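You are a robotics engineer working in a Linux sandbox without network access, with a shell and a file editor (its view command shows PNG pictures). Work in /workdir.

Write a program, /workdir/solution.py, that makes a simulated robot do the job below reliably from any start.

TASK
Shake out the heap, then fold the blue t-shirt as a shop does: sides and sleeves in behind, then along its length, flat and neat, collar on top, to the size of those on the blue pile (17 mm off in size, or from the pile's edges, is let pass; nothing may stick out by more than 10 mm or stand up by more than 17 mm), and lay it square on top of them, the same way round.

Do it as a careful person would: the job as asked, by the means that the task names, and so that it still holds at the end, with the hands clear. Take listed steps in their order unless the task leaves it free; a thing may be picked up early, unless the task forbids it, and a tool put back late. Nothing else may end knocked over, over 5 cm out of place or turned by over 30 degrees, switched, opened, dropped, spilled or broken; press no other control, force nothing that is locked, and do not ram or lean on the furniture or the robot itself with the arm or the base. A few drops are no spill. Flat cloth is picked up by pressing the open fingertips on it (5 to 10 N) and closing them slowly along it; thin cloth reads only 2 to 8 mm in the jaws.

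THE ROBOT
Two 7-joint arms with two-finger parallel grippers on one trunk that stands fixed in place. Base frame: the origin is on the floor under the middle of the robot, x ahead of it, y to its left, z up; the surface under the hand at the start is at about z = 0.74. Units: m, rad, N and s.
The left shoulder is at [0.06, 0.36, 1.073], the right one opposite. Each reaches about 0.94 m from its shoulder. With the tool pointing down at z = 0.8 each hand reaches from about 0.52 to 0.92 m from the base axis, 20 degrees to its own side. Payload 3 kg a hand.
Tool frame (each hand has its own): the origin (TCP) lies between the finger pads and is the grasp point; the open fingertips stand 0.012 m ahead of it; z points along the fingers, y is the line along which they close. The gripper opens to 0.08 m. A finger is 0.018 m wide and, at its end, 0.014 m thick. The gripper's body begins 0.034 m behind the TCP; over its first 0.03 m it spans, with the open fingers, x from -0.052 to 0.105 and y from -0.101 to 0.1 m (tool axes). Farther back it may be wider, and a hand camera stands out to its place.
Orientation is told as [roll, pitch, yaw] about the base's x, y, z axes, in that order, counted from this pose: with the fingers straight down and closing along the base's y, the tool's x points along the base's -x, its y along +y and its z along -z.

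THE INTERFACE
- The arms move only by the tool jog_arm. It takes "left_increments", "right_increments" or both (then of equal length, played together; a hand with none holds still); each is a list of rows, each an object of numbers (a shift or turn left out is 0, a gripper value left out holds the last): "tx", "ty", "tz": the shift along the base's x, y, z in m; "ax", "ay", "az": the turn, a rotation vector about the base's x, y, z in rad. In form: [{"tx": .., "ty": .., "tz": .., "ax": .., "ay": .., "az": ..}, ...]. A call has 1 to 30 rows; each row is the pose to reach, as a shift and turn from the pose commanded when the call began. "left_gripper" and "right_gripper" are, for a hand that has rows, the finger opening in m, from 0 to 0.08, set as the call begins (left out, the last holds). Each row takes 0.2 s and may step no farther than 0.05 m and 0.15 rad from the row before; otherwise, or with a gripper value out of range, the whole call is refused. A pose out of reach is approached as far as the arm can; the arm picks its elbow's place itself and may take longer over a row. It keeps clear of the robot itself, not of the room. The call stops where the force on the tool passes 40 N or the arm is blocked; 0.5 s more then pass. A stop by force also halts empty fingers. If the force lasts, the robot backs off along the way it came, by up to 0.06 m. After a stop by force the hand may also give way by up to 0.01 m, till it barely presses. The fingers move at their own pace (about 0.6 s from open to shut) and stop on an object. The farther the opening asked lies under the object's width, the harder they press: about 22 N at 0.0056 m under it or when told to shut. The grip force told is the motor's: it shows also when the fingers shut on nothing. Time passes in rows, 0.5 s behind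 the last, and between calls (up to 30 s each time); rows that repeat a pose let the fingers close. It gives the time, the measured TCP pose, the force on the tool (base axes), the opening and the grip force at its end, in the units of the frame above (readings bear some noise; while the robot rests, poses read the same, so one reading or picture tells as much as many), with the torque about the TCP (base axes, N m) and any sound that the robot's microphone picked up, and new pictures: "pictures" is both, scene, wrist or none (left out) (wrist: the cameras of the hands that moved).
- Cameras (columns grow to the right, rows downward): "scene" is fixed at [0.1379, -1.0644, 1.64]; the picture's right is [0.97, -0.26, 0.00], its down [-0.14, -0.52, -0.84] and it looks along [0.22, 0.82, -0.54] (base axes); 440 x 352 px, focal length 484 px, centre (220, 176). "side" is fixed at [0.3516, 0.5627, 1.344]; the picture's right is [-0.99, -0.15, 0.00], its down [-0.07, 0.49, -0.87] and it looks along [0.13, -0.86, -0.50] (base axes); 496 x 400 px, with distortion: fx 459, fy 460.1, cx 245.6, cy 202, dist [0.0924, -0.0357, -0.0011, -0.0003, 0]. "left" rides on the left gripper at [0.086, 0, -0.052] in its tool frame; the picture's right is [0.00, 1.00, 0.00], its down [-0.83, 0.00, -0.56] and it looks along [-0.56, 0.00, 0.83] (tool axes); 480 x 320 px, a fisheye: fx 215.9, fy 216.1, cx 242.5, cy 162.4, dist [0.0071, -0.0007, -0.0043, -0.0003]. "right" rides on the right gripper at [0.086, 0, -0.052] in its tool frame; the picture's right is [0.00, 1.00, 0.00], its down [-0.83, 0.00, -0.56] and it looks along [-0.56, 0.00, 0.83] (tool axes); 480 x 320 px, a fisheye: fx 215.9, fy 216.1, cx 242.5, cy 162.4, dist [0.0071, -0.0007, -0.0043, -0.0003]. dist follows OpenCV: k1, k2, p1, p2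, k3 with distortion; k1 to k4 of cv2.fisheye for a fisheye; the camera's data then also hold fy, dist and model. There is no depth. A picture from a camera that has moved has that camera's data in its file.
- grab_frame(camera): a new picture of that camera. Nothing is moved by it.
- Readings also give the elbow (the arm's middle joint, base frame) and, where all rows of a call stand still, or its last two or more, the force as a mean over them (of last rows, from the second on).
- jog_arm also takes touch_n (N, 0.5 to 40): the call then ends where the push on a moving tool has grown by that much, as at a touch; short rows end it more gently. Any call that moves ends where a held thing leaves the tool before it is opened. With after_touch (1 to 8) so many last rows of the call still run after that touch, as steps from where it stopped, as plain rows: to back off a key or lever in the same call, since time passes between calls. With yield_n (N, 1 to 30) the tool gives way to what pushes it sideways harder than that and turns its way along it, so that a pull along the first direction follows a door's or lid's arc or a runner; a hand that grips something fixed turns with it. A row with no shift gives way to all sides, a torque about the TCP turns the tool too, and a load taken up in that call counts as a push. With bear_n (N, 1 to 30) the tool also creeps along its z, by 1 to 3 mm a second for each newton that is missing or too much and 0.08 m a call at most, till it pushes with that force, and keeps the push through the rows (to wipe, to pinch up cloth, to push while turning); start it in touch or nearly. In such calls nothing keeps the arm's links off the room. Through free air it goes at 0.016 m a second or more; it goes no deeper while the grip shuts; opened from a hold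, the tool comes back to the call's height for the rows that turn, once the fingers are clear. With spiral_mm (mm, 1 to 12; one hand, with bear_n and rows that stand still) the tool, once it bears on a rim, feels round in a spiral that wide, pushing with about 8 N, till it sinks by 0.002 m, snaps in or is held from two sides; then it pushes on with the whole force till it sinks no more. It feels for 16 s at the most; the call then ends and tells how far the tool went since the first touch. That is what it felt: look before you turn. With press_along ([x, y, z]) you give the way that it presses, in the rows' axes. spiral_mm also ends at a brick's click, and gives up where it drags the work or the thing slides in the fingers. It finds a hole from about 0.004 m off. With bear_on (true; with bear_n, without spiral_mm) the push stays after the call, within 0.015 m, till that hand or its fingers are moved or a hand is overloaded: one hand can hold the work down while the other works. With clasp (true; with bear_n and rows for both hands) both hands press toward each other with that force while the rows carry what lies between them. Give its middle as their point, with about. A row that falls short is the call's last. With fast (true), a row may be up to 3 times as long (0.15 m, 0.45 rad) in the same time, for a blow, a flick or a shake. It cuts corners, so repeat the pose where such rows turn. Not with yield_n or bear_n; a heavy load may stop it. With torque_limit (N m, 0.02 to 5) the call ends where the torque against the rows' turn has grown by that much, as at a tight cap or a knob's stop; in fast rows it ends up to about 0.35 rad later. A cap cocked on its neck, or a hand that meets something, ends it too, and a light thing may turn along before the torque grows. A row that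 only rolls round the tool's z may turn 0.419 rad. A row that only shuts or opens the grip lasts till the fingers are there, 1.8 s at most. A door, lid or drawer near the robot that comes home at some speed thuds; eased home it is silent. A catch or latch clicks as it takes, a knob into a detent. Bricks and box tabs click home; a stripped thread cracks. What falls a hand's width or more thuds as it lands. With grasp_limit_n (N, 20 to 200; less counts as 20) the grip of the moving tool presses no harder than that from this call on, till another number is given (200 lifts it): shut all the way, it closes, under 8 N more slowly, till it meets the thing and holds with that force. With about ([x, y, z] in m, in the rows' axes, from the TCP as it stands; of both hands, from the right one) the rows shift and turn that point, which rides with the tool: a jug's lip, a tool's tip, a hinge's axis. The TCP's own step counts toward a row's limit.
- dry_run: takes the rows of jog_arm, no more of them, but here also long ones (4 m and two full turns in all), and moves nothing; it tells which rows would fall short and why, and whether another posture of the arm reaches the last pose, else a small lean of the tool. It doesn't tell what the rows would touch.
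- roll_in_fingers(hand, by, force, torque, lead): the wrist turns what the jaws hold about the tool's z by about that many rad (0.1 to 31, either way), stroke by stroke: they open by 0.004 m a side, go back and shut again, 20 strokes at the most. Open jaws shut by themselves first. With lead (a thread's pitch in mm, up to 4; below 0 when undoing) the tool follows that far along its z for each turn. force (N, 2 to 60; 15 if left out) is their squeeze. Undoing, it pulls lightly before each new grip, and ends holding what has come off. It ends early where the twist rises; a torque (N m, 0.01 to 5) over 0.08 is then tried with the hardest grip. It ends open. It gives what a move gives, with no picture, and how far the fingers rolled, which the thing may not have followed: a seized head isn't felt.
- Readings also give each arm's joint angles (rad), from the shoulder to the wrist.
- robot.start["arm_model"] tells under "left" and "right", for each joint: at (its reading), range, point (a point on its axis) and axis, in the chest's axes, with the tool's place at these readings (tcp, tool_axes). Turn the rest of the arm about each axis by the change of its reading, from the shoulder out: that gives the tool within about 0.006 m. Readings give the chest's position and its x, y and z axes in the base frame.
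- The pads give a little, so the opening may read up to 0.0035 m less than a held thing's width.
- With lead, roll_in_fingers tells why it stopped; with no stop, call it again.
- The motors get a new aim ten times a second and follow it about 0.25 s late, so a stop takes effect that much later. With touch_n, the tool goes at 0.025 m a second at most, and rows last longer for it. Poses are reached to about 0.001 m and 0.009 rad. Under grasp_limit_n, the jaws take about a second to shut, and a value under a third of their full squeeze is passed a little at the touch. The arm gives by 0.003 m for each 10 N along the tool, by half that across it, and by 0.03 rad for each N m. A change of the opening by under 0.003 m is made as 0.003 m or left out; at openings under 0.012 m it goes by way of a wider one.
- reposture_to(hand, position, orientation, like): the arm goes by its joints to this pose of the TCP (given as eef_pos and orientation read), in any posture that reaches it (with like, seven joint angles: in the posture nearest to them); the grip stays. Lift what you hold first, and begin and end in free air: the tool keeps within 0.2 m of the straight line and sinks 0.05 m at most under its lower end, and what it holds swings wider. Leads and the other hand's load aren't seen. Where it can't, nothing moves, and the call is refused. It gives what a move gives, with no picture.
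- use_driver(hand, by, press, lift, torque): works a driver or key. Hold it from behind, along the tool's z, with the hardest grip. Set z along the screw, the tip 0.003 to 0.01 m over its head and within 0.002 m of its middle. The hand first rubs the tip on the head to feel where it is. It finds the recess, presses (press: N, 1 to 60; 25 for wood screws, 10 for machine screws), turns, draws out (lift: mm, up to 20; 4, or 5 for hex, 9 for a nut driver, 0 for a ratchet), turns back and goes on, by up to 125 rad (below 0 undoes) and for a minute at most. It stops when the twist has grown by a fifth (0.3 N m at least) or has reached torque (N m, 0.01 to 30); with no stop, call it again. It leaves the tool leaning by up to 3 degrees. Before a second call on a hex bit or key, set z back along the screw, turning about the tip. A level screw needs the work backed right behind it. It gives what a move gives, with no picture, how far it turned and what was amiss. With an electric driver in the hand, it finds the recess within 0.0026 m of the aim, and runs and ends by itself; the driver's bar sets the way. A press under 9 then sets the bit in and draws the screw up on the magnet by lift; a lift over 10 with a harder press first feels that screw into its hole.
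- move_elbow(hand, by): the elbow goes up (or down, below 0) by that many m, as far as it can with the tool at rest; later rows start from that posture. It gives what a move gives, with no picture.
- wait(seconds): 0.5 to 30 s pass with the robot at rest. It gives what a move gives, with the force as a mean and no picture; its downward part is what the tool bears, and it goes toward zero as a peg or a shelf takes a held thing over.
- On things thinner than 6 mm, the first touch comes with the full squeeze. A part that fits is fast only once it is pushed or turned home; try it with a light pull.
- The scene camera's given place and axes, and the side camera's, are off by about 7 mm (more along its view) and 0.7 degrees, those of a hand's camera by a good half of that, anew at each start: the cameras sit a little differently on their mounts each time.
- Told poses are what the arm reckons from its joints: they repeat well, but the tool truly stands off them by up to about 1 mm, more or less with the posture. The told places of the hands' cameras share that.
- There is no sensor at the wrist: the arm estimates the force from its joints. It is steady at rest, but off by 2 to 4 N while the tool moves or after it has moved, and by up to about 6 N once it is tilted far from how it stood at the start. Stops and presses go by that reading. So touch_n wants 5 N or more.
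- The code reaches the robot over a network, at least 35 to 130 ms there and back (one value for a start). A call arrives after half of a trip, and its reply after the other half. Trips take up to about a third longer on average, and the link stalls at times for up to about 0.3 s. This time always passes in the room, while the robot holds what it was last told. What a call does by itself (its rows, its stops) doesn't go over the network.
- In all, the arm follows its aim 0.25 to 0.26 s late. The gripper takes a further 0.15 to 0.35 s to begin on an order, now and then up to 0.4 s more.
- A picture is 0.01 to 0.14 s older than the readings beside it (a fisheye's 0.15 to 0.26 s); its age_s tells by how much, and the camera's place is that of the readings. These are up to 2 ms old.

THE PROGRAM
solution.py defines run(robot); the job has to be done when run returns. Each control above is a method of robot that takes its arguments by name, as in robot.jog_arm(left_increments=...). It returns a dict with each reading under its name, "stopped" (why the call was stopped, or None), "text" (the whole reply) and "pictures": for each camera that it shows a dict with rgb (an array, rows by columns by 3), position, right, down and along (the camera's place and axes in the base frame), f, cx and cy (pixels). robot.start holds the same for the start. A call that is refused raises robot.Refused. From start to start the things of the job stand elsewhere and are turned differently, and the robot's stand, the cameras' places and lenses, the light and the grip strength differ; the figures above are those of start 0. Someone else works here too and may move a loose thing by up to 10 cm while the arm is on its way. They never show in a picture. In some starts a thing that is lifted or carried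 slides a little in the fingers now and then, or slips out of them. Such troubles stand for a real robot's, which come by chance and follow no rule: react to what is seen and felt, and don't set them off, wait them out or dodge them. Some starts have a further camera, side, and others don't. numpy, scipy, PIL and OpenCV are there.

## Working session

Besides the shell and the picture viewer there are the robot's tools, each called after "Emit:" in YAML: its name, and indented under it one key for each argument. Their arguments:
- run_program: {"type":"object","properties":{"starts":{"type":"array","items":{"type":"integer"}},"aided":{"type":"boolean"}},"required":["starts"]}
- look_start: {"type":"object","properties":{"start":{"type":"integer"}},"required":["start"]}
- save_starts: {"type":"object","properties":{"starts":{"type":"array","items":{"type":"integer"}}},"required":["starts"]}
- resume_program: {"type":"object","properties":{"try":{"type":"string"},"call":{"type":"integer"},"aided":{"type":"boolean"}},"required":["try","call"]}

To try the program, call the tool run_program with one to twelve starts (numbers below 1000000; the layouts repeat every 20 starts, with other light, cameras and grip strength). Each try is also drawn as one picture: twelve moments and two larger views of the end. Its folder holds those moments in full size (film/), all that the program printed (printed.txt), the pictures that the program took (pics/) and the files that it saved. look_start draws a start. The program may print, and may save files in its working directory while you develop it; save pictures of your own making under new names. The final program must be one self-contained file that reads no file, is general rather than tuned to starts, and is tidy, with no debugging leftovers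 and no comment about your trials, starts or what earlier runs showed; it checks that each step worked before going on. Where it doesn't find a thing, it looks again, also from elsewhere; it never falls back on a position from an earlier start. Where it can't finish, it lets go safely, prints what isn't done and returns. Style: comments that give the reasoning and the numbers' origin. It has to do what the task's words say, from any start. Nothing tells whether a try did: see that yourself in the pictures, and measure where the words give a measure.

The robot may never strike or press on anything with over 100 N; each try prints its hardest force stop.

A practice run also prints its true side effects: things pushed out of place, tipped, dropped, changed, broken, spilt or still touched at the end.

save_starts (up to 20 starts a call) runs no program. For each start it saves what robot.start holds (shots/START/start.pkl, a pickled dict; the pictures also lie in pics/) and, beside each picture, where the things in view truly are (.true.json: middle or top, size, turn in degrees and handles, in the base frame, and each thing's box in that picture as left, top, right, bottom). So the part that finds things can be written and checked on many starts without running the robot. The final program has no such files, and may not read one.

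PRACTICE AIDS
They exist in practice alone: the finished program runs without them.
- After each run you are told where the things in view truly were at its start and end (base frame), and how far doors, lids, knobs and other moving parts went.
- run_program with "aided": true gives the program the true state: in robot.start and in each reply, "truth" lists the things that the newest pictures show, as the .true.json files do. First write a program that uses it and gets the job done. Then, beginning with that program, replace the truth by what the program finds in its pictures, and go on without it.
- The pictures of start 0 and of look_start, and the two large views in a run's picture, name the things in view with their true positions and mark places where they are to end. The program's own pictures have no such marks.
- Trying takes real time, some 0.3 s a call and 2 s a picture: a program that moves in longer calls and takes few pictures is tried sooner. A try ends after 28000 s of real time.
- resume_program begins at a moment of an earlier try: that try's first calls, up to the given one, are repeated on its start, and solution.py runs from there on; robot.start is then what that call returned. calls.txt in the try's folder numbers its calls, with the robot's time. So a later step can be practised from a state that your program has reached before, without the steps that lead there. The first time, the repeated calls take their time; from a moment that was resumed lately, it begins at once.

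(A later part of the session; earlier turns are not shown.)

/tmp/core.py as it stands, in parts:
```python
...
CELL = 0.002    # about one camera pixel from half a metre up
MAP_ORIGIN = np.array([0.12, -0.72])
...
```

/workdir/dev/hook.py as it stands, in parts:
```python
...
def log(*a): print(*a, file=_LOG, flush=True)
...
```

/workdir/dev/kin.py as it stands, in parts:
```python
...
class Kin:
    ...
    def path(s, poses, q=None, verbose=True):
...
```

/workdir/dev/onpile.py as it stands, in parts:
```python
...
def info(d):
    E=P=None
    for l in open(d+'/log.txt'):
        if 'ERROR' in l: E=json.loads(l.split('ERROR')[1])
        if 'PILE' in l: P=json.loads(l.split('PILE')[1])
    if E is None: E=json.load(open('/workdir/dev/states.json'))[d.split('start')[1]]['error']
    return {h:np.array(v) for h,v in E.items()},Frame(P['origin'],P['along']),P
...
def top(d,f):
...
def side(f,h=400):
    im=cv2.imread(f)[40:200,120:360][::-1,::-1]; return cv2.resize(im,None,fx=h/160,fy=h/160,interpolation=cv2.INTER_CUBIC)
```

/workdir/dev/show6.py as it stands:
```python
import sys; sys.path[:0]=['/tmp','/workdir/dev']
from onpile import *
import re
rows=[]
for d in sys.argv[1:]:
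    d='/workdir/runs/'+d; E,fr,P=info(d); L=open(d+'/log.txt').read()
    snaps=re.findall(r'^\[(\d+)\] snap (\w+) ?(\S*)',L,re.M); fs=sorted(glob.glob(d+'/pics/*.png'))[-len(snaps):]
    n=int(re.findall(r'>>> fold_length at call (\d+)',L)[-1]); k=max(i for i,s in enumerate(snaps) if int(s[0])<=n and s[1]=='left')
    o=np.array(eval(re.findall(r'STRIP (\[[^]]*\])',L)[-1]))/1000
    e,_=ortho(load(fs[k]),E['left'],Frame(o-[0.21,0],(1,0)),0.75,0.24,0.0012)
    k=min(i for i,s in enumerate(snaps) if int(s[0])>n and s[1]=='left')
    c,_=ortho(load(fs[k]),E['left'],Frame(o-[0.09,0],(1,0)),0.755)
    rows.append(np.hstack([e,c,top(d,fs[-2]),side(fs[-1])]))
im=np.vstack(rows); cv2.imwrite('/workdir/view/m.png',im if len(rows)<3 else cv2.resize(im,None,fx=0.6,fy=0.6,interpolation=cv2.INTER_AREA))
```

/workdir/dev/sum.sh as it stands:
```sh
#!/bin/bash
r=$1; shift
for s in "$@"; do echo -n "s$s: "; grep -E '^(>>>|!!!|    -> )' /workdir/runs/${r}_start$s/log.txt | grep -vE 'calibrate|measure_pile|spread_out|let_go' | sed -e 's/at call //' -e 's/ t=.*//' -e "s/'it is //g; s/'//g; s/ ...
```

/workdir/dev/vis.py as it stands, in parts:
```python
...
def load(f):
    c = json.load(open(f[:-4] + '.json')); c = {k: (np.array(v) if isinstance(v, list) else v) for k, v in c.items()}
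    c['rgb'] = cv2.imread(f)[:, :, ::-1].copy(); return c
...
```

Emit:
run_program:
  starts: [12,13,14,15,16,17,18,19]
  aided: true

```text
start 12: the program ran to its end; ended at 428 s after 249 calls; force stops 0; side effects: none; picture: runs/028_start12/film.png
truly, at the start (base frame, m): blue t-shirt middle [0.412, -0.063, 0.774], its own corners (two of the hem, then the upper outer ends) [[0.423, -0.029, 0.741], [0.434, -0.087, 0.742], [0.421, -0.175, 0.741], [0.369, -0.01, 0.741]], the middle of its top edge [0.417, -0.087, 0.797], 18% lying open; folded blue t-shirt middle [0.442, -0.326, 0.771], turned -83.0 degrees; folded blue t-shirt middle [0.454, -0.316, 0.75], turned -86.0 degrees; icing bottle middle [0.468, -0.59, 0.791], turned -90.0 degrees; icing bottle middle [0.388, -0.59, 0.791], turned -90.0 degrees; icing bottle middle [0.548, -0.59, 0.791], turned -90.0 degrees; washing basket middle [0.734, -0.351, 0.777], turned -84.0 degrees
truly, at the end (base frame, m): blue t-shirt middle [0.427, -0.327, 0.792], its own corners (two of the hem, then the upper outer ends) [[0.519, -0.277, 0.788], [0.454, -0.382, 0.801], [0.486, -0.439, 0.748], [0.445, -0.341, 0.793]], the middle of its top edge [0.533, -0.261, 0.797], 33% lying open; small dropper bottle middle [0.348, 0.411, 0.773], turned -65.0 degrees; icing bottle middle [0.468, -0.59, 0.791], turned -90.0 degrees; small dropper bottle middle [0.348, 0.495, 0.773], turned -115.0 degrees; icing bottle middle [0.388, -0.59, 0.791], turned -90.0 degrees; colour holder middle [0.418, 0.495, 0.753], turned -90.0 degrees; small dropper bottle middle [0.308, 0.453, 0.773], turned -90.0 degrees; small dropper bottle middle [0.308, 0.369, 0.773], turned -115.0 degrees; icing bottle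 middle [0.548, -0.59, 0.791], turned -90.0 degrees; small dropper bottle middle [0.308, 0.537, 0.773], turned -65.0 degrees; striped tea towel middle [0.607, 0.504, 0.767], its own corners [[0.62, 0.646, 0.766], [0.542, 0.504, 0.745], [0.688, 0.402, 0.747], [0.677, 0.488, 0.745]], 20% lying open; small dropper bottle middle [0.348, 0.579, 0.773], turned -90.0 degrees; folded blue t-shirt middle [0.442, -0.326, 0.771], turned -83.0 degrees; towel tray middle [0.593, 0.495, 0.752], turned -90.0 degrees; star nozzle middle [0.438, -0.66, 0.759], turned -90.0 degrees; grass nozzle middle [0.498, -0.66, 0.756], turned -90.0 degrees
truly, parts that move: light switch rocker turns from -7 (shut) to 7 (open) degrees: 7 at the start, 7 to 7 on the way, 7 at the end

start 13: the program ran to its end; ended at 446 s after 218 calls; force stops 0; side effects: none; picture: runs/028_start13/film.png
truly, at the start (base frame, m): blue t-shirt middle [0.47, -0.187, 0.774], its own corners (two of the hem, then the upper outer ends) [[0.459, -0.22, 0.741], [0.448, -0.163, 0.742], [0.461, -0.074, 0.741], [0.513, -0.24, 0.741]], the middle of its top edge [0.465, -0.162, 0.797], 18% lying open; folded blue t-shirt middle [0.494, -0.414, 0.771], turned -96.0 degrees; folded blue t-shirt middle [0.504, -0.417, 0.75], turned -99.0 degrees; icing bottle middle [0.438, -0.69, 0.791], turned -90.0 degrees; icing bottle middle [0.518, -0.69, 0.791], turned -90.0 degrees; icing bottle middle [0.598, -0.69, 0.791], turned -90.0 degrees
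truly, at the end (base frame, m): blue t-shirt middle [0.595, -0.067, 0.746], its own corners (two of the hem, then the upper outer ends) [[0.616, -0.347, 0.747], [0.493, -0.077, 0.749], [0.73, 0.163, 0.752], [0.391, -0.141, 0.741]], the middle of its top edge [0.533, 0.082, 0.742], 62% lying open; folded blue t-shirt middle [0.494, -0.414, 0.771], turned -96.0 degrees; folded blue t-shirt middle [0.504, -0.417, 0.75], turned -99.0 degrees; small dropper bottle middle [0.398, 0.311, 0.773], turned -65.0 degrees; striped tea towel middle [0.657, 0.404, 0.767], its own corners [[0.67, 0.546, 0.766], [0.592, 0.404, 0.745], [0.738, 0.302, 0.747], [0.727, 0.388, 0.745]], 20% lying open

start 14: the program ran to its end; ended at 459 s after 237 calls; force stops 0; side effects: none; picture: runs/028_start14/film.png
truly, at the start (base frame, m): blue t-shirt middle [0.414, -0.082, 0.776], its own corners (two of the hem, then the upper outer ends) [[0.479, -0.082, 0.742], [0.419, -0.088, 0.741], [0.377, 0.013, 0.741], [0.467, -0.158, 0.746]], the middle of its top edge [0.326, -0.081, 0.75], 19% lying open; icing bottle middle [0.548, -0.59, 0.791], turned -90.0 degrees; icing bottle middle [0.468, -0.59, 0.791], turned -90.0 degrees; folded blue t-shirt middle [0.397, -0.323, 0.771], turned -88.0 degrees; icing bottle middle [0.388, -0.59, 0.791], turned -90.0 degrees; folded blue t-shirt middle [0.407, -0.319, 0.75], turned -91.0 degrees; washing basket middle [0.729, -0.345, 0.777], turned -79.0 degrees; grass nozzle middle [0.498, -0.66, 0.756], turned -90.0 degrees; star nozzle middle [0.438, -0.66, 0.759], turned -90.0 degrees; round nozzle middle [0.378, -0.66, 0.758], turned -90.0 degrees
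truly, at the end (base frame, m): blue t-shirt middle [0.587, 0.029, 0.745], its own corners (two of the hem, then the upper outer ends) [[0.381, 0.187, 0.742], [0.386, -0.124, 0.746], [0.69, -0.212, 0.757], [0.677, 0.276, 0.753]], the middle of its top edge [0.595, 0.025, 0.748], 74% lying open; folded blue t-shirt middle [0.397, -0.323, 0.771], turned -88.0 degrees; folded blue t-shirt middle [0.407, -0.319, 0.75], turned -91.0 degrees

start 15: the program ran to its end; ended at 626 s after 340 calls; force stops 0; side effects: none; picture: runs/028_start15/film.png
truly, at the start (base frame, m): blue t-shirt middle [0.412, -0.063, 0.774], its own corners (two of the hem, then the upper outer ends) [[0.423, -0.029, 0.741], [0.434, -0.087, 0.742], [0.421, -0.175, 0.741], [0.369, -0.01, 0.741]], the middle of its top edge [0.417, -0.087, 0.797], 18% lying open; folded blue t-shirt middle [0.416, -0.359, 0.771], turned -99.0 degrees; folded blue t-shirt middle [0.426, -0.362, 0.75], turned -102.0 degrees; washing basket middle [0.729, -0.342, 0.777], turned -106.0 degrees; icing bottle middle [0.548, -0.59, 0.791], turned -90.0 degrees; icing bottle middle [0.468, -0.59, 0.791], turned -90.0 degrees; icing bottle middle [0.388, -0.59, 0.791], turned -90.0 degrees; grass nozzle middle [0.498, -0.66, 0.756], turned -90.0 degrees; star nozzle middle [0.438, -0.66, 0.759], turned -90.0 degrees; round nozzle middle [0.378, -0.66, 0.758], turned -90.0 degrees; small dropper bottle middle [0.348, 0.411, 0.773], turned -65.0 degrees; small dropper bottle middle [0.308, 0.369, 0.773], turned -115.0 degrees; striped tea towel middle [0.607, 0.504, 0.767], its own corners [[0.62, 0.646, 0.766], [0.542, 0.504, 0.745], [0.688, 0.402, 0.747], [0.677, 0.488, 0.745]], 20%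 lying open; towel tray middle [0.593, 0.495, 0.752], turned -90.0 degrees
truly, at the end (base frame, m): blue t-shirt middle [0.406, -0.354, 0.795], its own corners (two of the hem, then the upper outer ends) [[0.483, -0.335, 0.808], [0.462, -0.411, 0.791], [0.466, -0.339, 0.795], [0.4, -0.318, 0.804]], the middle of its top edge [0.52, -0.363, 0.783], 30% lying open; small dropper bottle middle [0.348, 0.411, 0.773], turned -65.0 degrees; icing bottle middle [0.468, -0.59, 0.791], turned -90.0 degrees; small dropper bottle middle [0.348, 0.495, 0.773], turned -115.0 degrees; icing bottle middle [0.388, -0.59, 0.791], turned -90.0 degrees; colour holder middle [0.418, 0.495, 0.753], turned -90.0 degrees; small dropper bottle middle [0.308, 0.453, 0.773], turned -90.0 degrees; icing bottle middle [0.548, -0.59, 0.791], turned -90.0 degrees; small dropper bottle middle [0.308, 0.369, 0.773], turned -115.0 degrees; folded blue t-shirt middle [0.416, -0.359, 0.771], turned -99.0 degrees; small dropper bottle middle [0.308, 0.537, 0.773], turned -65.0 degrees; striped tea towel middle [0.607, 0.504, 0.767], its own corners [[0.62, 0.646, 0.766], [0.542, 0.504, 0.745], [0.688, 0.402, 0.747], [0.677, 0.488, 0.745]], 20% lying open; small dropper bottle middle [0.348, 0.579, 0.773], turned -90.0 degrees; towel tray middle [0.593, 0.495, 0.752], turned -90.0 degrees; star nozzle middle [0.438, -0.66, 0.759], turned -90.0 degrees; folded blue t-shirt middle [0.426, -0.362, 0.75], turned -102.0 degrees

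start 16: the program ran to its end; ended at 460 s after 234 calls; force stops 0; side effects: none; picture: runs/028_start16/film.png
truly, at the start (base frame, m): blue t-shirt middle [0.42, -0.087, 0.774], its own corners (two of the hem, then the upper outer ends) [[0.409, -0.12, 0.741], [0.398, -0.063, 0.742], [0.411, 0.026, 0.741], [0.463, -0.14, 0.741]], the middle of its top edge [0.415, -0.062, 0.797], 18% lying open; folded blue t-shirt middle [0.449, -0.333, 0.771], turned -72.0 degrees; folded blue t-shirt middle [0.458, -0.323, 0.75], turned -74.0 degrees; icing bottle middle [0.548, -0.59, 0.791], turned -90.0 degrees; icing bottle middle [0.468, -0.59, 0.791], turned -90.0 degrees; icing bottle middle [0.388, -0.59, 0.791], turned -90.0 degrees; grass nozzle middle [0.498, -0.66, 0.756], turned -90.0 degrees; washing basket middle [0.748, -0.315, 0.777], turned -101.0 degrees; star nozzle middle [0.438, -0.66, 0.759], turned -90.0 degrees; round nozzle middle [0.378, -0.66, 0.758], turned -90.0 degrees; small dropper bottle middle [0.308, 0.369, 0.773], turned -115.0 degrees; small dropper bottle middle [0.348, 0.411, 0.773], turned -65.0 degrees; striped tea towel middle [0.607, 0.504, 0.767], its own corners [[0.62, 0.646, 0.766], [0.542, 0.504, 0.745], [0.688, 0.402, 0.747], [0.677, 0.488, 0.745]], 20% lying open; towel tray middle [0.593, 0.495, 0.752], turned -90.0 degrees; colour holder middle [0.418, 0.495, 0.753], turned -90.0 degrees; small dropper bottle middle [0.308, 0.453, 0.773], turned -90.0 degrees
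truly, at the end (base frame, m): blue t-shirt middle [0.588, 0.052, 0.748], its own corners (two of the hem, then the upper outer ends) [[0.417, 0.039, 0.759], [0.563, -0.226, 0.75], [0.403, 0.058, 0.744], [0.679, 0.251, 0.76]], the middle of its top edge [0.617, 0.21, 0.742], 55% lying open; folded blue t-shirt middle [0.449, -0.333, 0.771], turned -72.0 degrees; folded blue t-shirt middle [0.458, -0.323, 0.75], turned -74.0 degrees; striped tea towel middle [0.608, 0.504, 0.767], its own corners [[0.62, 0.646, 0.766], [0.542, 0.504, 0.745], [0.688, 0.402, 0.747], [0.67, 0.495, 0.745]], 21% lying open

start 17: the program ran to its end; ended at 475 s after 267 calls; force stops 0; side effects: none; picture: runs/028_start17/film.png
truly, at the start (base frame, m): blue t-shirt middle [0.414, -0.082, 0.776], its own corners (two of the hem, then the upper outer ends) [[0.479, -0.083, 0.742], [0.419, -0.088, 0.741], [0.377, 0.013, 0.741], [0.467, -0.158, 0.746]], the middle of its top edge [0.326, -0.081, 0.75], 19% lying open; light switch rocker middle [0.884, -0.55, 1.193], turned to 7.0 degrees (shut -7.0, open 7.0); washing basket middle [0.736, -0.333, 0.777], turned -84.0 degrees; folded blue t-shirt middle [0.431, -0.338, 0.771], turned -84.0 degrees; folded blue t-shirt middle [0.443, -0.329, 0.75], turned -87.0 degrees; icing bottle middle [0.548, -0.59, 0.791], turned -90.0 degrees; small dropper bottle middle [0.308, 0.369, 0.773], turned -115.0 degrees; small dropper bottle middle [0.348, 0.411, 0.773], turned -65.0 degrees; icing bottle middle [0.468, -0.59, 0.791], turned -90.0 degrees
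truly, at the end (base frame, m): blue t-shirt middle [0.413, -0.339, 0.796], its own corners (two of the hem, then the upper outer ends) [[0.501, -0.3, 0.8], [0.449, -0.365, 0.793], [0.456, -0.35, 0.793], [0.434, -0.321, 0.787]], the middle of its top edge [0.523, -0.304, 0.783], 30% lying open; small dropper bottle middle [0.348, 0.411, 0.773], turned -65.0 degrees; icing bottle middle [0.468, -0.59, 0.791], turned -90.0 degrees; small dropper bottle middle [0.348, 0.495, 0.773], turned -115.0 degrees; icing bottle middle [0.388, -0.59, 0.791], turned -90.0 degrees; colour holder middle [0.418, 0.495, 0.753], turned -90.0 degrees; small dropper bottle middle [0.308, 0.453, 0.773], turned -90.0 degrees; small dropper bottle middle [0.308, 0.369, 0.773], turned -115.0 degrees; icing bottle middle [0.548, -0.59, 0.791], turned -90.0 degrees; striped tea towel middle [0.607, 0.504, 0.767], its own corners [[0.62, 0.646, 0.766], [0.542, 0.504, 0.745], [0.688, 0.402, 0.747], [0.677, 0.488, 0.745]], 20% lying open; folded blue t-shirt middle [0.431, -0.338, 0.771], turned -84.0 degrees; towel tray middle [0.593, 0.495, 0.752], turned -90.0 degrees; star nozzle middle [0.438, -0.66, 0.759], turned -90.0 degrees; grass nozzle middle [0.498, -0.66, 0.756], turned -90.0 degrees; round nozzle middle [0.378, -0.66, 0.758], turned -90.0 degrees; folded blue t-shirt middle [0.443, -0.329, 0.75], turned -87.0 degrees
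truly, parts that move: light switch rocker turns from -7 (shut) to 7 (open) degrees: 7 at the start, 7 to 7 on the way, 7 at the end

start 18: the program ran to its end; ended at 538 s after 295 calls; force stops 0; side effects: none; picture: runs/028_start18/film.png
truly, at the start (base frame, m): blue t-shirt middle [0.412, -0.063, 0.774], its own corners (two of the hem, then the upper outer ends) [[0.423, -0.029, 0.741], [0.434, -0.087, 0.742], [0.421, -0.175, 0.741], [0.369, -0.01, 0.741]], the middle of its top edge [0.417, -0.087, 0.797], 18% lying open; folded blue t-shirt middle [0.418, -0.337, 0.771], turned -78.0 degrees; folded blue t-shirt middle [0.429, -0.324, 0.75], turned -81.0 degrees; icing bottle middle [0.468, -0.59, 0.791], turned -90.0 degrees; icing bottle middle [0.388, -0.59, 0.791], turned -90.0 degrees; icing bottle middle [0.548, -0.59, 0.791], turned -90.0 degrees; washing basket middle [0.727, -0.36, 0.777], turned -93.0 degrees; star nozzle middle [0.438, -0.66, 0.759], turned -90.0 degrees; grass nozzle middle [0.498, -0.66, 0.756], turned -90.0 degrees; round nozzle middle [0.378, -0.66, 0.758], turned -90.0 degrees
truly, at the end (base frame, m): blue t-shirt middle [0.403, -0.331, 0.791], its own corners (two of the hem, then the upper outer ends) [[0.516, -0.247, 0.794], [0.498, -0.429, 0.769], [0.46, -0.447, 0.741], [0.408, -0.327, 0.786]], the middle of its top edge [0.493, -0.248, 0.798], 33% lying open; small dropper bottle middle [0.348, 0.411, 0.773], turned -65.0 degrees; icing bottle middle [0.468, -0.59, 0.791], turned -90.0 degrees; small dropper bottle middle [0.348, 0.495, 0.773], turned -115.0 degrees; icing bottle middle [0.388, -0.59, 0.791], turned -90.0 degrees; colour holder middle [0.418, 0.495, 0.753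], turned -90.0 degrees; small dropper bottle middle [0.308, 0.453, 0.773], turned -90.0 degrees; icing bottle middle [0.548, -0.59, 0.791], turned -90.0 degrees; small dropper bottle middle [0.308, 0.369, 0.773], turned -115.0 degrees; striped tea towel middle [0.607, 0.504, 0.767], its own corners [[0.62, 0.646, 0.766], [0.542, 0.504, 0.745], [0.688, 0.402, 0.747], [0.677, 0.488, 0.745]], 20% lying open; small dropper bottle middle [0.308, 0.537, 0.773], turned -65.0 degrees; small dropper bottle middle [0.348, 0.579, 0.773], turned -90.0 degrees; folded blue t-shirt middle [0.418, -0.337, 0.771], turned -78.0 degrees; towel tray middle [0.593, 0.495, 0.752], turned -90.0 degrees; star nozzle middle [0.438, -0.66, 0.759], turned -90.0 degrees; grass nozzle middle [0.498, -0.66, 0.756], turned -90.0 degrees

start 19: the program ran to its end; ended at 617 s after 322 calls; force stops 0; side effects: none; picture: runs/028_start19/film.png
truly, at the start (base frame, m): blue t-shirt middle [0.42, -0.187, 0.774], its own corners (two of the hem, then the upper outer ends) [[0.409, -0.22, 0.741], [0.398, -0.163, 0.742], [0.411, -0.074, 0.741], [0.463, -0.24, 0.741]], the middle of its top edge [0.415, -0.162, 0.797], 18% lying open; folded blue t-shirt middle [0.458, -0.409, 0.771], turned -104.0 degrees; folded blue t-shirt middle [0.467, -0.409, 0.75], turned -107.0 degrees; icing bottle middle [0.388, -0.69, 0.791], turned -90.0 degrees; icing bottle middle [0.468, -0.69, 0.791], turned -90.0 degrees; icing bottle middle [0.548, -0.69, 0.791], turned -90.0 degrees; washing basket middle [0.744, -0.462, 0.777], turned -94.0 degrees; star nozzle middle [0.438, -0.76, 0.759], turned -90.0 degrees; round nozzle middle [0.378, -0.76, 0.758], turned -90.0 degrees
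truly, at the end (base frame, m): blue t-shirt middle [0.446, -0.399, 0.793], its own corners (two of the hem, then the upper outer ends) [[0.518, -0.417, 0.802], [0.505, -0.48, 0.793], [0.501, -0.411, 0.787], [0.456, -0.309, 0.756]], the middle of its top edge [0.565, -0.422, 0.783], 32% lying open; small dropper bottle middle [0.348, 0.395, 0.773], turned -115.0 degrees; colour holder middle [0.418, 0.395, 0.753], turned -90.0 degrees; small dropper bottle middle [0.348, 0.479, 0.773], turned -90.0 degrees; folded blue t-shirt middle [0.458, -0.409, 0.771], turned -104.0 degrees; small dropper bottle middle [0.308, 0.437, 0.773], turned -65.0 degrees; small dropper bottle middle [0.348, 0.311, 0.773], turned -65.0 degrees; small dropper bottle middle [0.308, 0.353, 0.773], turned -90.0 degrees; striped tea towel middle [0.607, 0.404, 0.767], its own corners [[0.62, 0.546, 0.766], [0.542, 0.404, 0.745], [0.688, 0.302, 0.747], [0.677, 0.388, 0.745]], 20% lying open; small dropper bottle middle [0.308, 0.521, 0.773], turned -115.0 degrees; folded blue t-shirt middle [0.467, -0.409, 0.75], turned -107.0 degrees; towel tray middle [0.593, 0.395, 0.752], turned -90.0 degrees; icing bottle middle [0.468, -0.69, 0.791], turned -90.0 degrees; small dropper bottle middle [0.308, 0.269, 0.773], turned -115.0 degrees; icing bottle middle [0.388, -0.69, 0.791], turned -90.0 degrees; icing bottle middle [0.548, -0.69, 0.791], turned -90.0 degrees
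```

```bash
cd /workdir; dev/sum.sh 028 12 13 14 15 16 17 18 19; for s in 12 15 17 18 19; do echo == $s; grep -E "OVER|FLANK|STRIP|PACKET|FOLD|EMBLEM|ONPILE|draw_in at|fault" runs/028_start$s/log.txt | awk '/OVER/{f=1} f' | cut -c1-150; done
```

```text
s12: shake_out 29|span 0.453|corners 70|span 0.349|flaws [off, not flat] [29, 43] [234, 208]|hem 88|span 0.299|flaws [not flat] [10, 17] [185, 183]|hem 105|span 0.301|flaws [] [8, 16] [189, 179]|fold_sides 122|open_sleeve 122|fold_side 129|draw_in 151|draw_in 160|draw_in 169|fold_side 178|draw_in 200|draw_in 209|fold_length 218|stack 229|inspect_stack 241|!!! fault the shirt does not lie on the pile with its front in place|!!! fault the shirt stands out over the piles edge|t=428.4 real=2617
s13: shake_out 28|span 0.454|flaws [face up, off, not flat, sleeve] [76, 104] [75, 54]|hem 67|span 0.301|!!! hem 76: the left arm fell short|shake_out 84|span 0.456|flaws [off, not flat, sleeve] [74, 122] [43, 112]|hem 123|span 0.301|!!! hem 132: the left arm fell short|corners 139|span 0.455|corners 155|span 0.453|flaws [face up, off, not flat, sleeve] [52, 88] [135, 80]|hem 171|!!! hem 171: the hands cannot get at two corners of the shirt|flaws [face up, off, not flat, sleeve] [52, 89] [132, 81]|hem 175|!!! hem 175: the hands cannot get at two corners of the shirt|flaws [face up, off, not flat, sleeve] [52, 89] [137, 78]|shake_out 179|span 0.456|!!! out of time|t=445.2 real=3110
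s14: shake_out 28|span 0.455|flaws [off, not flat] [90, 106] [240, 242]|hem 66|span 0.302|!!! hem 75: the left arm fell short|flaws [face up, off, not flat, sleeve] [59, 75] [117, 109]|hem 83|span 0.301|flaws [not flat] [13, 19] [238, 198]|hem 100|span 0.301|flaws [not flat] [10, 17] [205, 195]|hem 116|span 0.302|flaws [not flat] [11, 17] [202, 201]|hem 132|span 0.301|flaws [not flat] [13, 16] [205, 204]|hem 149|span 0.302|flaws [not flat] [15, 19] [205, 206]|hem 165|span 0.301|flaws [not flat] [15, 20] [206, 209]|shake_out 182|span 0.455|corners 221|span 0.454|flaws [off, not flat] [73, 83] [253, 240]|!!! out of time|t=458.6 real=3160
s15: shake_out 29|span 0.455|corners 67|span 0.334|flaws [face up, off, not flat] [25, 31] [237, 230]|hem 85|!!! hem 85: the hands cannot get at two corners of the shirt|flaws [face up, off, not flat] [25, 31] [236, 231]|hem 89|!!! hem 89: the hands cannot get at two corners of the shirt|flaws [face up, off, not flat] [24, 33] [233, 229]|shake_out 93|span 0.455|corners 131|span 0.353|flaws [face up, not flat, sleeve] [65, 79] [158, 260]|hem 150|span 0.302|flaws [face up, off, not flat, sleeve] [40, 64] [203, 150]|hem 167|span 0.301|flaws [face up, off, not flat] [37, 61] [204, 203]|hem 185|span 0.300|flaws [face up, off, not flat, sleeve] [32, 55] [212, 172]|hem 202|!!! hem 208: the left arm fell short|flaws [face up, off, not flat, sleeve] [32, 54] [210, 170]|hem 214|span 0.303|flaws [] [6, 11] [251, 238]|fold_sides 238|fold_side 238|fold_side 260|draw_in 282|draw_in 291|draw_in 300|fold_length 309|!!! fault the shirt is not folded to the piles length|stack 320|inspect_stack 332|t=626.5 real=3772
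s16: shake_out 29|span 0.455|flaws [off, not flat] [94, 100] [247, 253]|hem 67|span 0.302|!!! hem 75: the left arm fell short|shake_out 83|span 0.455|corners 126|span 0.454|flaws [face up, off, not flat] [93, 102] [244, 250]|hem 141|span 0.300|flaws [face up] [4, 12] [213, 248]|hem 158|span 0.302|!!! hem 167: the left arm fell short|flaws [face up, off, not flat, sleeve] [30, 48] [158, 192]|hem 176|span 0.270|!!! hem 187: the left arm fell short|flaws [face up, off, not flat, sleeve] [39, 44] [154, 122]|shake_out 194|span 0.454|!!! out of time|t=460.0 real=3107
s17: shake_out 29|span 0.455|corners 68|span 0.455|flaws [face up, off, not flat] [86, 96] [243, 249]|hem 84|span 0.301|flaws [face up] [3, 6] [206, 236]|hem 99|span 0.301|flaws [face up, off, not flat, sleeve] [27, 55] [166, 187]|hem 116|span 0.302|flaws [not flat] [11, 14] [197, 188]|hem 132|span 0.301|flaws [] [6, 12] [178, 196]|fold_sides 147|open_sleeve 147|open_sleeve 155|fold_side 162|draw_in 184|draw_in 193|draw_in 202|fold_side 211|fold_length 233|stack 247|inspect_stack 259|t=475.2 real=2985
s18: shake_out 28|span 0.454|corners 66|span 0.454|flaws [off, not flat] [89, 98] [248, 240]|hem 82|span 0.301|flaws [off, not flat, sleeve] [54, 62] [147, 123]|hem 98|span 0.301|flaws [not flat] [21, 26] [237, 202]|hem 114|span 0.301|flaws [not flat] [16, 17] [193, 202]|hem 130|span 0.301|flaws [not flat] [13, 15] [198, 200]|hem 146|span 0.301|flaws [not flat] [13, 18] [192, 206]|hem 162|span 0.301|flaws [] [6, 15] [193, 206]|fold_sides 178|open_sleeve 178|open_sleeve 186|fold_side 193|draw_in 215|draw_in 224|draw_in 233|fold_side 242|!!! fault the shirt is not folded to the piles width|fold_length 264|!!! fault the shirt is not folded to the piles length|!!! fault something sticks out of the folded shirt|stack 275|inspect_stack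 287|!!! fault the shirt does not lie on the pile with its front in place|!!! fault the shirt stands out over the piles edge|t=537.9 real=3347
s19: shake_out 28|span 0.455|corners 69|span 0.455|corners 85|span 0.455|flaws [off, not flat] [73, 87] [229, 251]|hem 100|span 0.301|shake_out 118|span 0.456|corners 157|span 0.455|flaws [off, not flat] [67, 74] [250, 234]|hem 173|span 0.302|flaws [off, not flat] [23, 39] [197, 213]|hem 190|span 0.302|flaws [] [5, 8] [200, 194]|fold_sides 206|open_sleeve 206|open_sleeve 213|fold_side 220|fold_side 242|draw_in 264|draw_in 273|draw_in 282|fold_length 291|!!! fault the shirt is not folded to the piles length|!!! fault something sticks out of the folded shirt|stack 302|inspect_stack 314|!!! fault the shirt stands out over the piles edge|t=616.8 real=3943
== 12
    OVER line 96 yaw off 0
    FLANK 1 [48, 84, 90, 97, 107, 122, 134, 141, 162, 169, 164, 160, 155, 149]
    FLANK -1 [145, 152, 155, 158, 160, 162, 162, 162, 211, 241, 244, 219, 178, 122]
    OVER line 102 yaw off 30
    FLANK 1 [21, 83, 90, 94, 99, 102, 106, 106, 111, 136, 141, 137, 130, 114]
    FLANK -1 [145, 152, 154, 158, 160, 161, 161, 161, 211, 238, 243, 219, 179, 123]
>>> draw_in at call 151 t=275.1 1 [290, 142, 50]
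    FLANK 1 [23, 79, 89, 93, 95, 98, 99, 96, 95, 121, 121, 124, 120, 108]
    FLANK -1 [146, 152, 155, 158, 160, 161, 161, 161, 211, 236, 242, 217, 177, 121]
>>> draw_in at call 160 t=286.0 1 [330, 124, 33]
    FLANK 1 [19, 80, 88, 92, 95, 96, 96, 93, 89, 101, 101, 104, 102, 87]
    FLANK -1 [147, 152, 155, 157, 160, 161, 160, 160, 211, 236, 243, 216, 177, 120]
>>> draw_in at call 169 t=297.0 1 [350, 104, 12]
    FLANK 1 [18, 79, 88, 92, 94, 96, 96, 92, 89, 96, 102, 98, 95, 78]
    FLANK -1 [145, 152, 155, 158, 160, 161, 161, 160, 210, 234, 242, 219, 177, 121]
    OVER line 90 yaw off 0
    FLANK 1 [17, 79, 90, 94, 96, 98, 99, 96, 91, 90, 104, 97, 94, 78]
    FLANK -1 [78, 79, 85, 103, 121, 136, 144, 204, 234, 245, 225, 195, 154, 111]
    OVER line 96 yaw off 0
    FLANK 1 [25, 81, 90, 94, 97, 98, 98, 95, 92, 95, 104, 98, 95, 77]
    FLANK -1 [78, 79, 84, 90, 92, 95, 95, 93, 90, 92, 94, 96, 96, 93]
>>> draw_in at call 200 t=350.4 -1 [350, 96, 10]
    FLANK 1 [24, 81, 90, 94, 97, 97, 98, 96, 92, 94, 104, 98, 94, 77]
    FLANK -1 [76, 77, 82, 88, 91, 93, 94, 91, 87, 88, 88, 87, 88, 85]
>>> draw_in at call 209 t=360.9 -1 [170, 94, 7]
    FLANK 1 [21, 81, 91, 94, 97, 98, 99, 96, 92, 91, 105, 97, 95, 79]
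    FLANK -1 [75, 77, 81, 87, 88, 90, 90, 89, 86, 88, 88, 88, 89, 86]
    STRIP [743, 42] width 185 [144, 163, 172, 179, 182, 185, 187, 188, 188, 187, 183, 178, 178, 187, 193, 189, 185, 184]
    PACKET [-104, 101, -4, 206]
    FOLD [562, -11] 14.7 width 200 at v [-8, 189]
    EMBLEM 0 [2, -31] [2, -32]
    EMBLEM 0.02 None [2, -32]
    ONPILE [-120, 112, -116, 108]
!!! fault the shirt does not lie on the pile with its front in place
!!! fault the shirt stands out over the pile's edge
== 15
    OVER line 96 yaw off 30
    FLANK 1 [77, 86, 95, 102, 119, 128, 137, 146, 207, 230, 247, 232, 187, 144]
    FLANK -1 [157, 159, 158, 157, 158, 157, 158, 159, 205, 220, 235, 239, 184, 137]
    OVER line 102 yaw off 0
    FLANK 1 [73, 78, 81, 84, 89, 89, 89, 89, 90, 91, 92, 93, 94, 95]
    FLANK -1 [157, 158, 158, 157, 158, 157, 158, 159, 206, 221, 236, 240, 185, 138]
    OVER line 95 yaw off 0
    FLANK 1 [70, 77, 80, 84, 87, 90, 89, 89, 90, 91, 92, 90, 91, 92]
    FLANK -1 [82, 85, 94, 106, 117, 126, 133, 141, 204, 227, 233, 208, 169, 125]
    OVER line 101 yaw off -15
    FLANK 1 [69, 75, 80, 85, 88, 89, 90, 91, 90, 91, 92, 90, 89, 90]
    FLANK -1 [82, 87, 90, 91, 94, 94, 95, 95, 95, 97, 99, 102, 101, 96]
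>>> draw_in at call 282 t=540.2 -1 [350, 102, 11]
    FLANK 1 [71, 76, 80, 84, 89, 89, 90, 90, 91, 91, 90, 90, 90, 89]
    FLANK -1 [81, 85, 90, 92, 93, 95, 95, 96, 94, 95, 95, 100, 98, 89]
>>> draw_in at call 291 t=551.5 -1 [350, 100, 9]
    FLANK 1 [71, 77, 81, 85, 87, 89, 89, 89, 89, 89, 89, 91, 89, 87]
    FLANK -1 [81, 85, 91, 93, 95, 95, 95, 95, 95, 95, 93, 99, 97, 87]
>>> draw_in at call 300 t=561.3 -1 [350, 99, 8]
    FLANK 1 [70, 76, 82, 84, 88, 88, 90, 90, 90, 90, 91, 91, 91, 89]
    FLANK -1 [82, 86, 92, 94, 96, 96, 96, 96, 96, 94, 92, 97, 93, 83]
    STRIP [754, 41] width 186 [158, 168, 174, 178, 180, 184, 184, 186, 186, 186, 186, 186, 182, 184, 182, 186, 188, 184]
!!! fault the shirt is not folded to the pile's length
    PACKET [-100, 100, -4, 199]
    FOLD [558, 35] 3.5 width 193 at v [5, 196]
    EMBLEM 0 [1, -32] [2, -32]
    EMBLEM 0.02 [10, -25] [2, -32]
    ONPILE [-102, 106, -113, 116]
== 17
    OVER line 96 yaw off 0
    FLANK 1 [82, 93, 101, 109, 118, 126, 134, 145, 153, 173, 184, 188, 184, 140]
    FLANK -1 [156, 155, 157, 157, 157, 158, 160, 161, 206, 218, 225, 221, 197, 142]
    OVER line 102 yaw off 0
    FLANK 1 [81, 90, 94, 95, 96, 94, 93, 97, 98, 99, 101, 103, 104, 103]
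    FLANK -1 [158, 157, 158, 158, 157, 158, 159, 160, 207, 218, 226, 220, 190, 131]
>>> draw_in at call 184 t=340.0 1 [370, 104, 12]
    FLANK 1 [81, 90, 94, 95, 96, 94, 93, 97, 96, 95, 95, 96, 97, 96]
    FLANK -1 [159, 157, 158, 158, 158, 158, 159, 159, 206, 218, 224, 219, 189, 128]
>>> draw_in at call 193 t=351.3 1 [370, 97, 6]
    FLANK 1 [79, 89, 94, 96, 96, 94, 93, 97, 96, 95, 95, 95, 97, 96]
    FLANK -1 [157, 157, 158, 158, 157, 158, 159, 159, 206, 218, 224, 218, 191, 132]
>>> draw_in at call 202 t=361.5 1 [370, 97, 5]
    FLANK 1 [80, 89, 93, 95, 96, 94, 93, 97, 97, 96, 96, 95, 98, 95]
    FLANK -1 [159, 158, 158, 158, 158, 158, 159, 159, 205, 217, 223, 218, 189, 130]
    OVER line 89 yaw off 0
    FLANK 1 [78, 89, 93, 95, 96, 96, 95, 99, 99, 97, 97, 96, 98, 96]
    FLANK -1 [69, 74, 79, 87, 104, 122, 135, 189, 206, 219, 216, 197, 157, 114]
    OVER line 95 yaw off 0
    FLANK 1 [78, 88, 93, 95, 97, 96, 95, 99, 97, 97, 97, 96, 97, 95]
    FLANK -1 [69, 74, 80, 80, 79, 79, 78, 78, 81, 84, 86, 87, 87, 86]
    STRIP [750, 47] width 182 [158, 165, 172, 174, 175, 176, 175, 174, 173, 177, 178, 178, 179, 182, 183, 183, 184, 184]
    PACKET [-104, 103, -4, 209]
    FOLD [570, 10] 11.6 width 203 at v [6, 183]
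    EMBLEM 0 [4, -30] [2, -31]
    EMBLEM 0.02 [14, -33] [2, -31]
    ONPILE [-109, 104, -121, 104]
== 18
    OVER line 98 yaw off 0
    FLANK 1 [83, 98, 115, 131, 149, 158, 162, 165, 194, 197, 179, 177, 176, 152]
    FLANK -1 [155, 158, 158, 159, 159, 159, 160, 161, 217, 237, 244, 232, 186, 125]
    OVER line 104 yaw off 0
    FLANK 1 [79, 98, 110, 120, 125, 132, 133, 129, 125, 142, 149, 148, 139, 101]
    FLANK -1 [158, 158, 158, 158, 159, 159, 159, 160, 215, 236, 243, 233, 188, 126]
>>> draw_in at call 215 t=398.6 1 [290, 150, 56]
    FLANK 1 [78, 95, 107, 114, 120, 124, 124, 117, 111, 129, 131, 138, 125, 96]
    FLANK -1 [157, 158, 158, 158, 159, 159, 159, 159, 216, 235, 243, 232, 190, 128]
>>> draw_in at call 224 t=409.9 1 [330, 138, 45]
    FLANK 1 [67, 95, 105, 113, 118, 121, 122, 116, 108, 110, 121, 117, 109, 82]
    FLANK -1 [157, 159, 158, 158, 159, 158, 158, 158, 212, 232, 241, 232, 190, 126]
>>> draw_in at call 233 t=420.4 1 [170, 122, 28]
    FLANK 1 [56, 89, 97, 101, 105, 109, 111, 110, 103, 107, 121, 118, 110, 85]
    FLANK -1 [157, 159, 158, 158, 158, 158, 158, 157, 211, 233, 241, 232, 187, 128]
    OVER line 88 yaw off 0
    FLANK 1 [58, 89, 98, 105, 109, 113, 116, 112, 105, 113, 124, 121, 110, 83]
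    FLANK -1 [82, 87, 95, 103, 113, 124, 132, 197, 223, 238, 235, 206, 164, 110]
    OVER line 94 yaw off 0
    FLANK 1 [55, 87, 97, 104, 109, 113, 115, 112, 106, 114, 125, 121, 113, 86]
    FLANK -1 [81, 84, 84, 80, 78, 80, 80, 81, 80, 81, 84, 85, 87, 86]
!!! fault the shirt is not folded to the pile's width
    STRIP [748, 32] width 201 [166, 174, 180, 184, 183, 185, 191, 194, 196, 196, 191, 187, 182, 202, 209, 201, 206, 201]
!!! fault the shirt is not folded to the pile's length
!!! fault something sticks out of the folded shirt
    PACKET [-118, 107, -8, 204]
    FOLD [563, -24] 19.2 width 211 at v [-1, 194]
    EMBLEM 0 [3, -32] [2, -32]
    EMBLEM 0.02 [43, -42] [2, -32]
    ONPILE [-121, 119, -115, 114]
!!! fault the shirt does not lie on the pile with its front in place
!!! fault the shirt stands out over the pile's edge
== 19
    OVER line 97 yaw off 0
    FLANK 1 [83, 93, 99, 104, 114, 126, 137, 147, 212, 234, 244, 226, 187, 135]
    FLANK -1 [160, 159, 159, 159, 159, 159, 159, 159, 171, 183, 194, 197, 188, 136]
    OVER line 103 yaw off 0
    FLANK 1 [84, 89, 94, 96, 96, 95, 94, 91, 89, 88, 90, 89, 90, 91]
    FLANK -1 [156, 157, 158, 158, 158, 159, 159, 160, 173, 184, 195, 199, 190, 134]
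    OVER line 98 yaw off 0
    FLANK 1 [83, 89, 92, 95, 96, 96, 95, 93, 91, 89, 89, 88, 86, 87]
    FLANK -1 [89, 95, 101, 108, 120, 132, 142, 150, 174, 186, 196, 198, 181, 129]
    OVER line 104 yaw off -30
    FLANK 1 [82, 88, 92, 96, 97, 97, 96, 94, 92, 89, 89, 87, 86, 86]
    FLANK -1 [84, 88, 92, 96, 99, 101, 102, 105, 105, 111, 136, 129, 123, 107]
>>> draw_in at call 264 t=525.2 -1 [310, 136, 42]
    FLANK 1 [82, 88, 92, 95, 96, 95, 94, 93, 93, 90, 89, 87, 86, 86]
    FLANK -1 [85, 89, 92, 95, 96, 97, 97, 97, 95, 100, 124, 112, 103, 94]
>>> draw_in at call 273 t=536.1 -1 [310, 124, 30]
    FLANK 1 [83, 89, 92, 95, 96, 95, 94, 94, 92, 89, 88, 86, 83, 82]
    FLANK -1 [84, 88, 90, 92, 92, 90, 87, 84, 79, 81, 102, 92, 82, 69]
>>> draw_in at call 282 t=547.5 -1 [310, 102, 7]
    FLANK 1 [82, 89, 92, 95, 96, 96, 95, 94, 92, 89, 88, 85, 83, 82]
    FLANK -1 [83, 86, 88, 90, 90, 88, 85, 82, 77, 81, 98, 88, 80, 65]
    STRIP [735, -46] width 175 [172, 177, 180, 184, 186, 186, 185, 182, 180, 177, 175, 170, 167, 186, 186, 180, 173, 163]
!!! fault the shirt is not folded to the pile's length
!!! fault something sticks out of the folded shirt
    PACKET [-106, 120, -4, 202]
    FOLD [545, -28] -1.3 width 208 at v [2, 191]
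    EMBLEM 0 [2, -33] [2, -32]
    EMBLEM 0.02 [-1, -23] [2, -32]
    ONPILE [-108, 117, -119, 119]
!!! fault the shirt stands out over the pile's edge
```

```bash
cd /workdir; python3 dev/show6.py 028_start12 028_start15 028_start17 028_start18 028_start19
```

```text
Traceback (most recent call last):
  File "/workdir/dev/show6.py", line 6, in <module>
    d='/workdir/runs/'+d; E,fr,P=info(d); L=open(d+'/log.txt').read()
                                 ~~~~^^^
  File "/workdir/dev/onpile.py", line 9, in info
    return {h:np.array(v) for h,v in E.items()},Frame(P['origin'],P['along']),P
                                                      ~^^^^^^^^^^
TypeError: list indices must be integers or slices, not str
```

```bash
cd /workdir; sed -i "s/if 'PILE' in l:/if ' PILE' in l:/" dev/onpile.py; cat > dev/show6.py <<'E'
import sys; sys.path[:0]=['/tmp','/workdir/dev']
from onpile import *
import re
rows=[]
for d in sys.argv[1:]:
    d='/workdir/runs/'+d; E,fr,P=info(d); L=open(d+'/log.txt').read()
    fs=sorted(glob.glob(d+'/pics/*.png')); maps=sorted(glob.glob(d+'/map_*.npz'))
    num=lambda f:int(f[-7:-4])
    n0=int(re.findall(r'>>> fold_side at call (\d+)',L)[-2]); n=int(re.findall(r'>>> fold_length at call (\d+)',L)[-1])
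    o=np.array(eval(re.findall(r'STRIP (\[[^]]*\])',L)[-1]))/1000
    def crop(f,x0,x1,w):
        im=np.load(f)['im']; r0,r1=(int((x-MAP_ORIGIN[0])/CELL) for x in (x0,x1)); c0,c1=(int((y-MAP_ORIGIN[1])/CELL) for y in (o[1]-w,o[1]+w))
        im=im[r0:r1,c0:c1][::-1,::-1]; return cv2.resize(im,(int(400*im.shape[1]/im.shape[0]),400),interpolation=cv2.INTER_CUBIC)
    a=crop([f for f in maps if num(f)<=n0][-1],o[0]-0.46,o[0]+0.04,0.26)
    b=crop([f for f in maps if num(f)<=n][-1],o[0]-0.46,o[0]+0.04,0.14)
    c=crop([f for f in maps if num(f)>n][0],o[0]-0.25,o[0]+0.07,0.16)
    rows.append(cv2.resize(np.hstack([a,b,c,top(d,fs[-2]),side(fs[-1])]),(2000,392)))
im=np.vstack(rows); cv2.imwrite('/workdir/view/m.png',im)
E
python3 dev/show6.py 028_start12 028_start15 028_start17 028_start18 028_start19
```

```text
/028_start12 top 0.822 corners u,v [[102, -106], [-104, -99], [-98, 91], [116, 86]] neck [53. 98.] centre [  1. -15.] 0.792
/028_start15 top 0.818 corners u,v [[-92, -101], [-90, 89], [104, 74], [91, -109]] neck [ 12. 103.] centre [  3. -11.] 0.795
/028_start17 top 0.831 corners u,v [[101, -107], [-99, -99], [-108, 75], [106, 82]] neck [24. 95.] centre [  1. -18.] 0.796
/028_start18 top 0.82 corners u,v [[105, -105], [-110, -107], [-121, 60], [101, 110]] neck [71. 92.] centre [  9. -13.] 0.791
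/028_start19 top 0.82 corners u,v [[-95, -102], [-91, 100], [114, 73], [98, -108]] neck [ 13. 107.] centre [  7. -14.] 0.793
```

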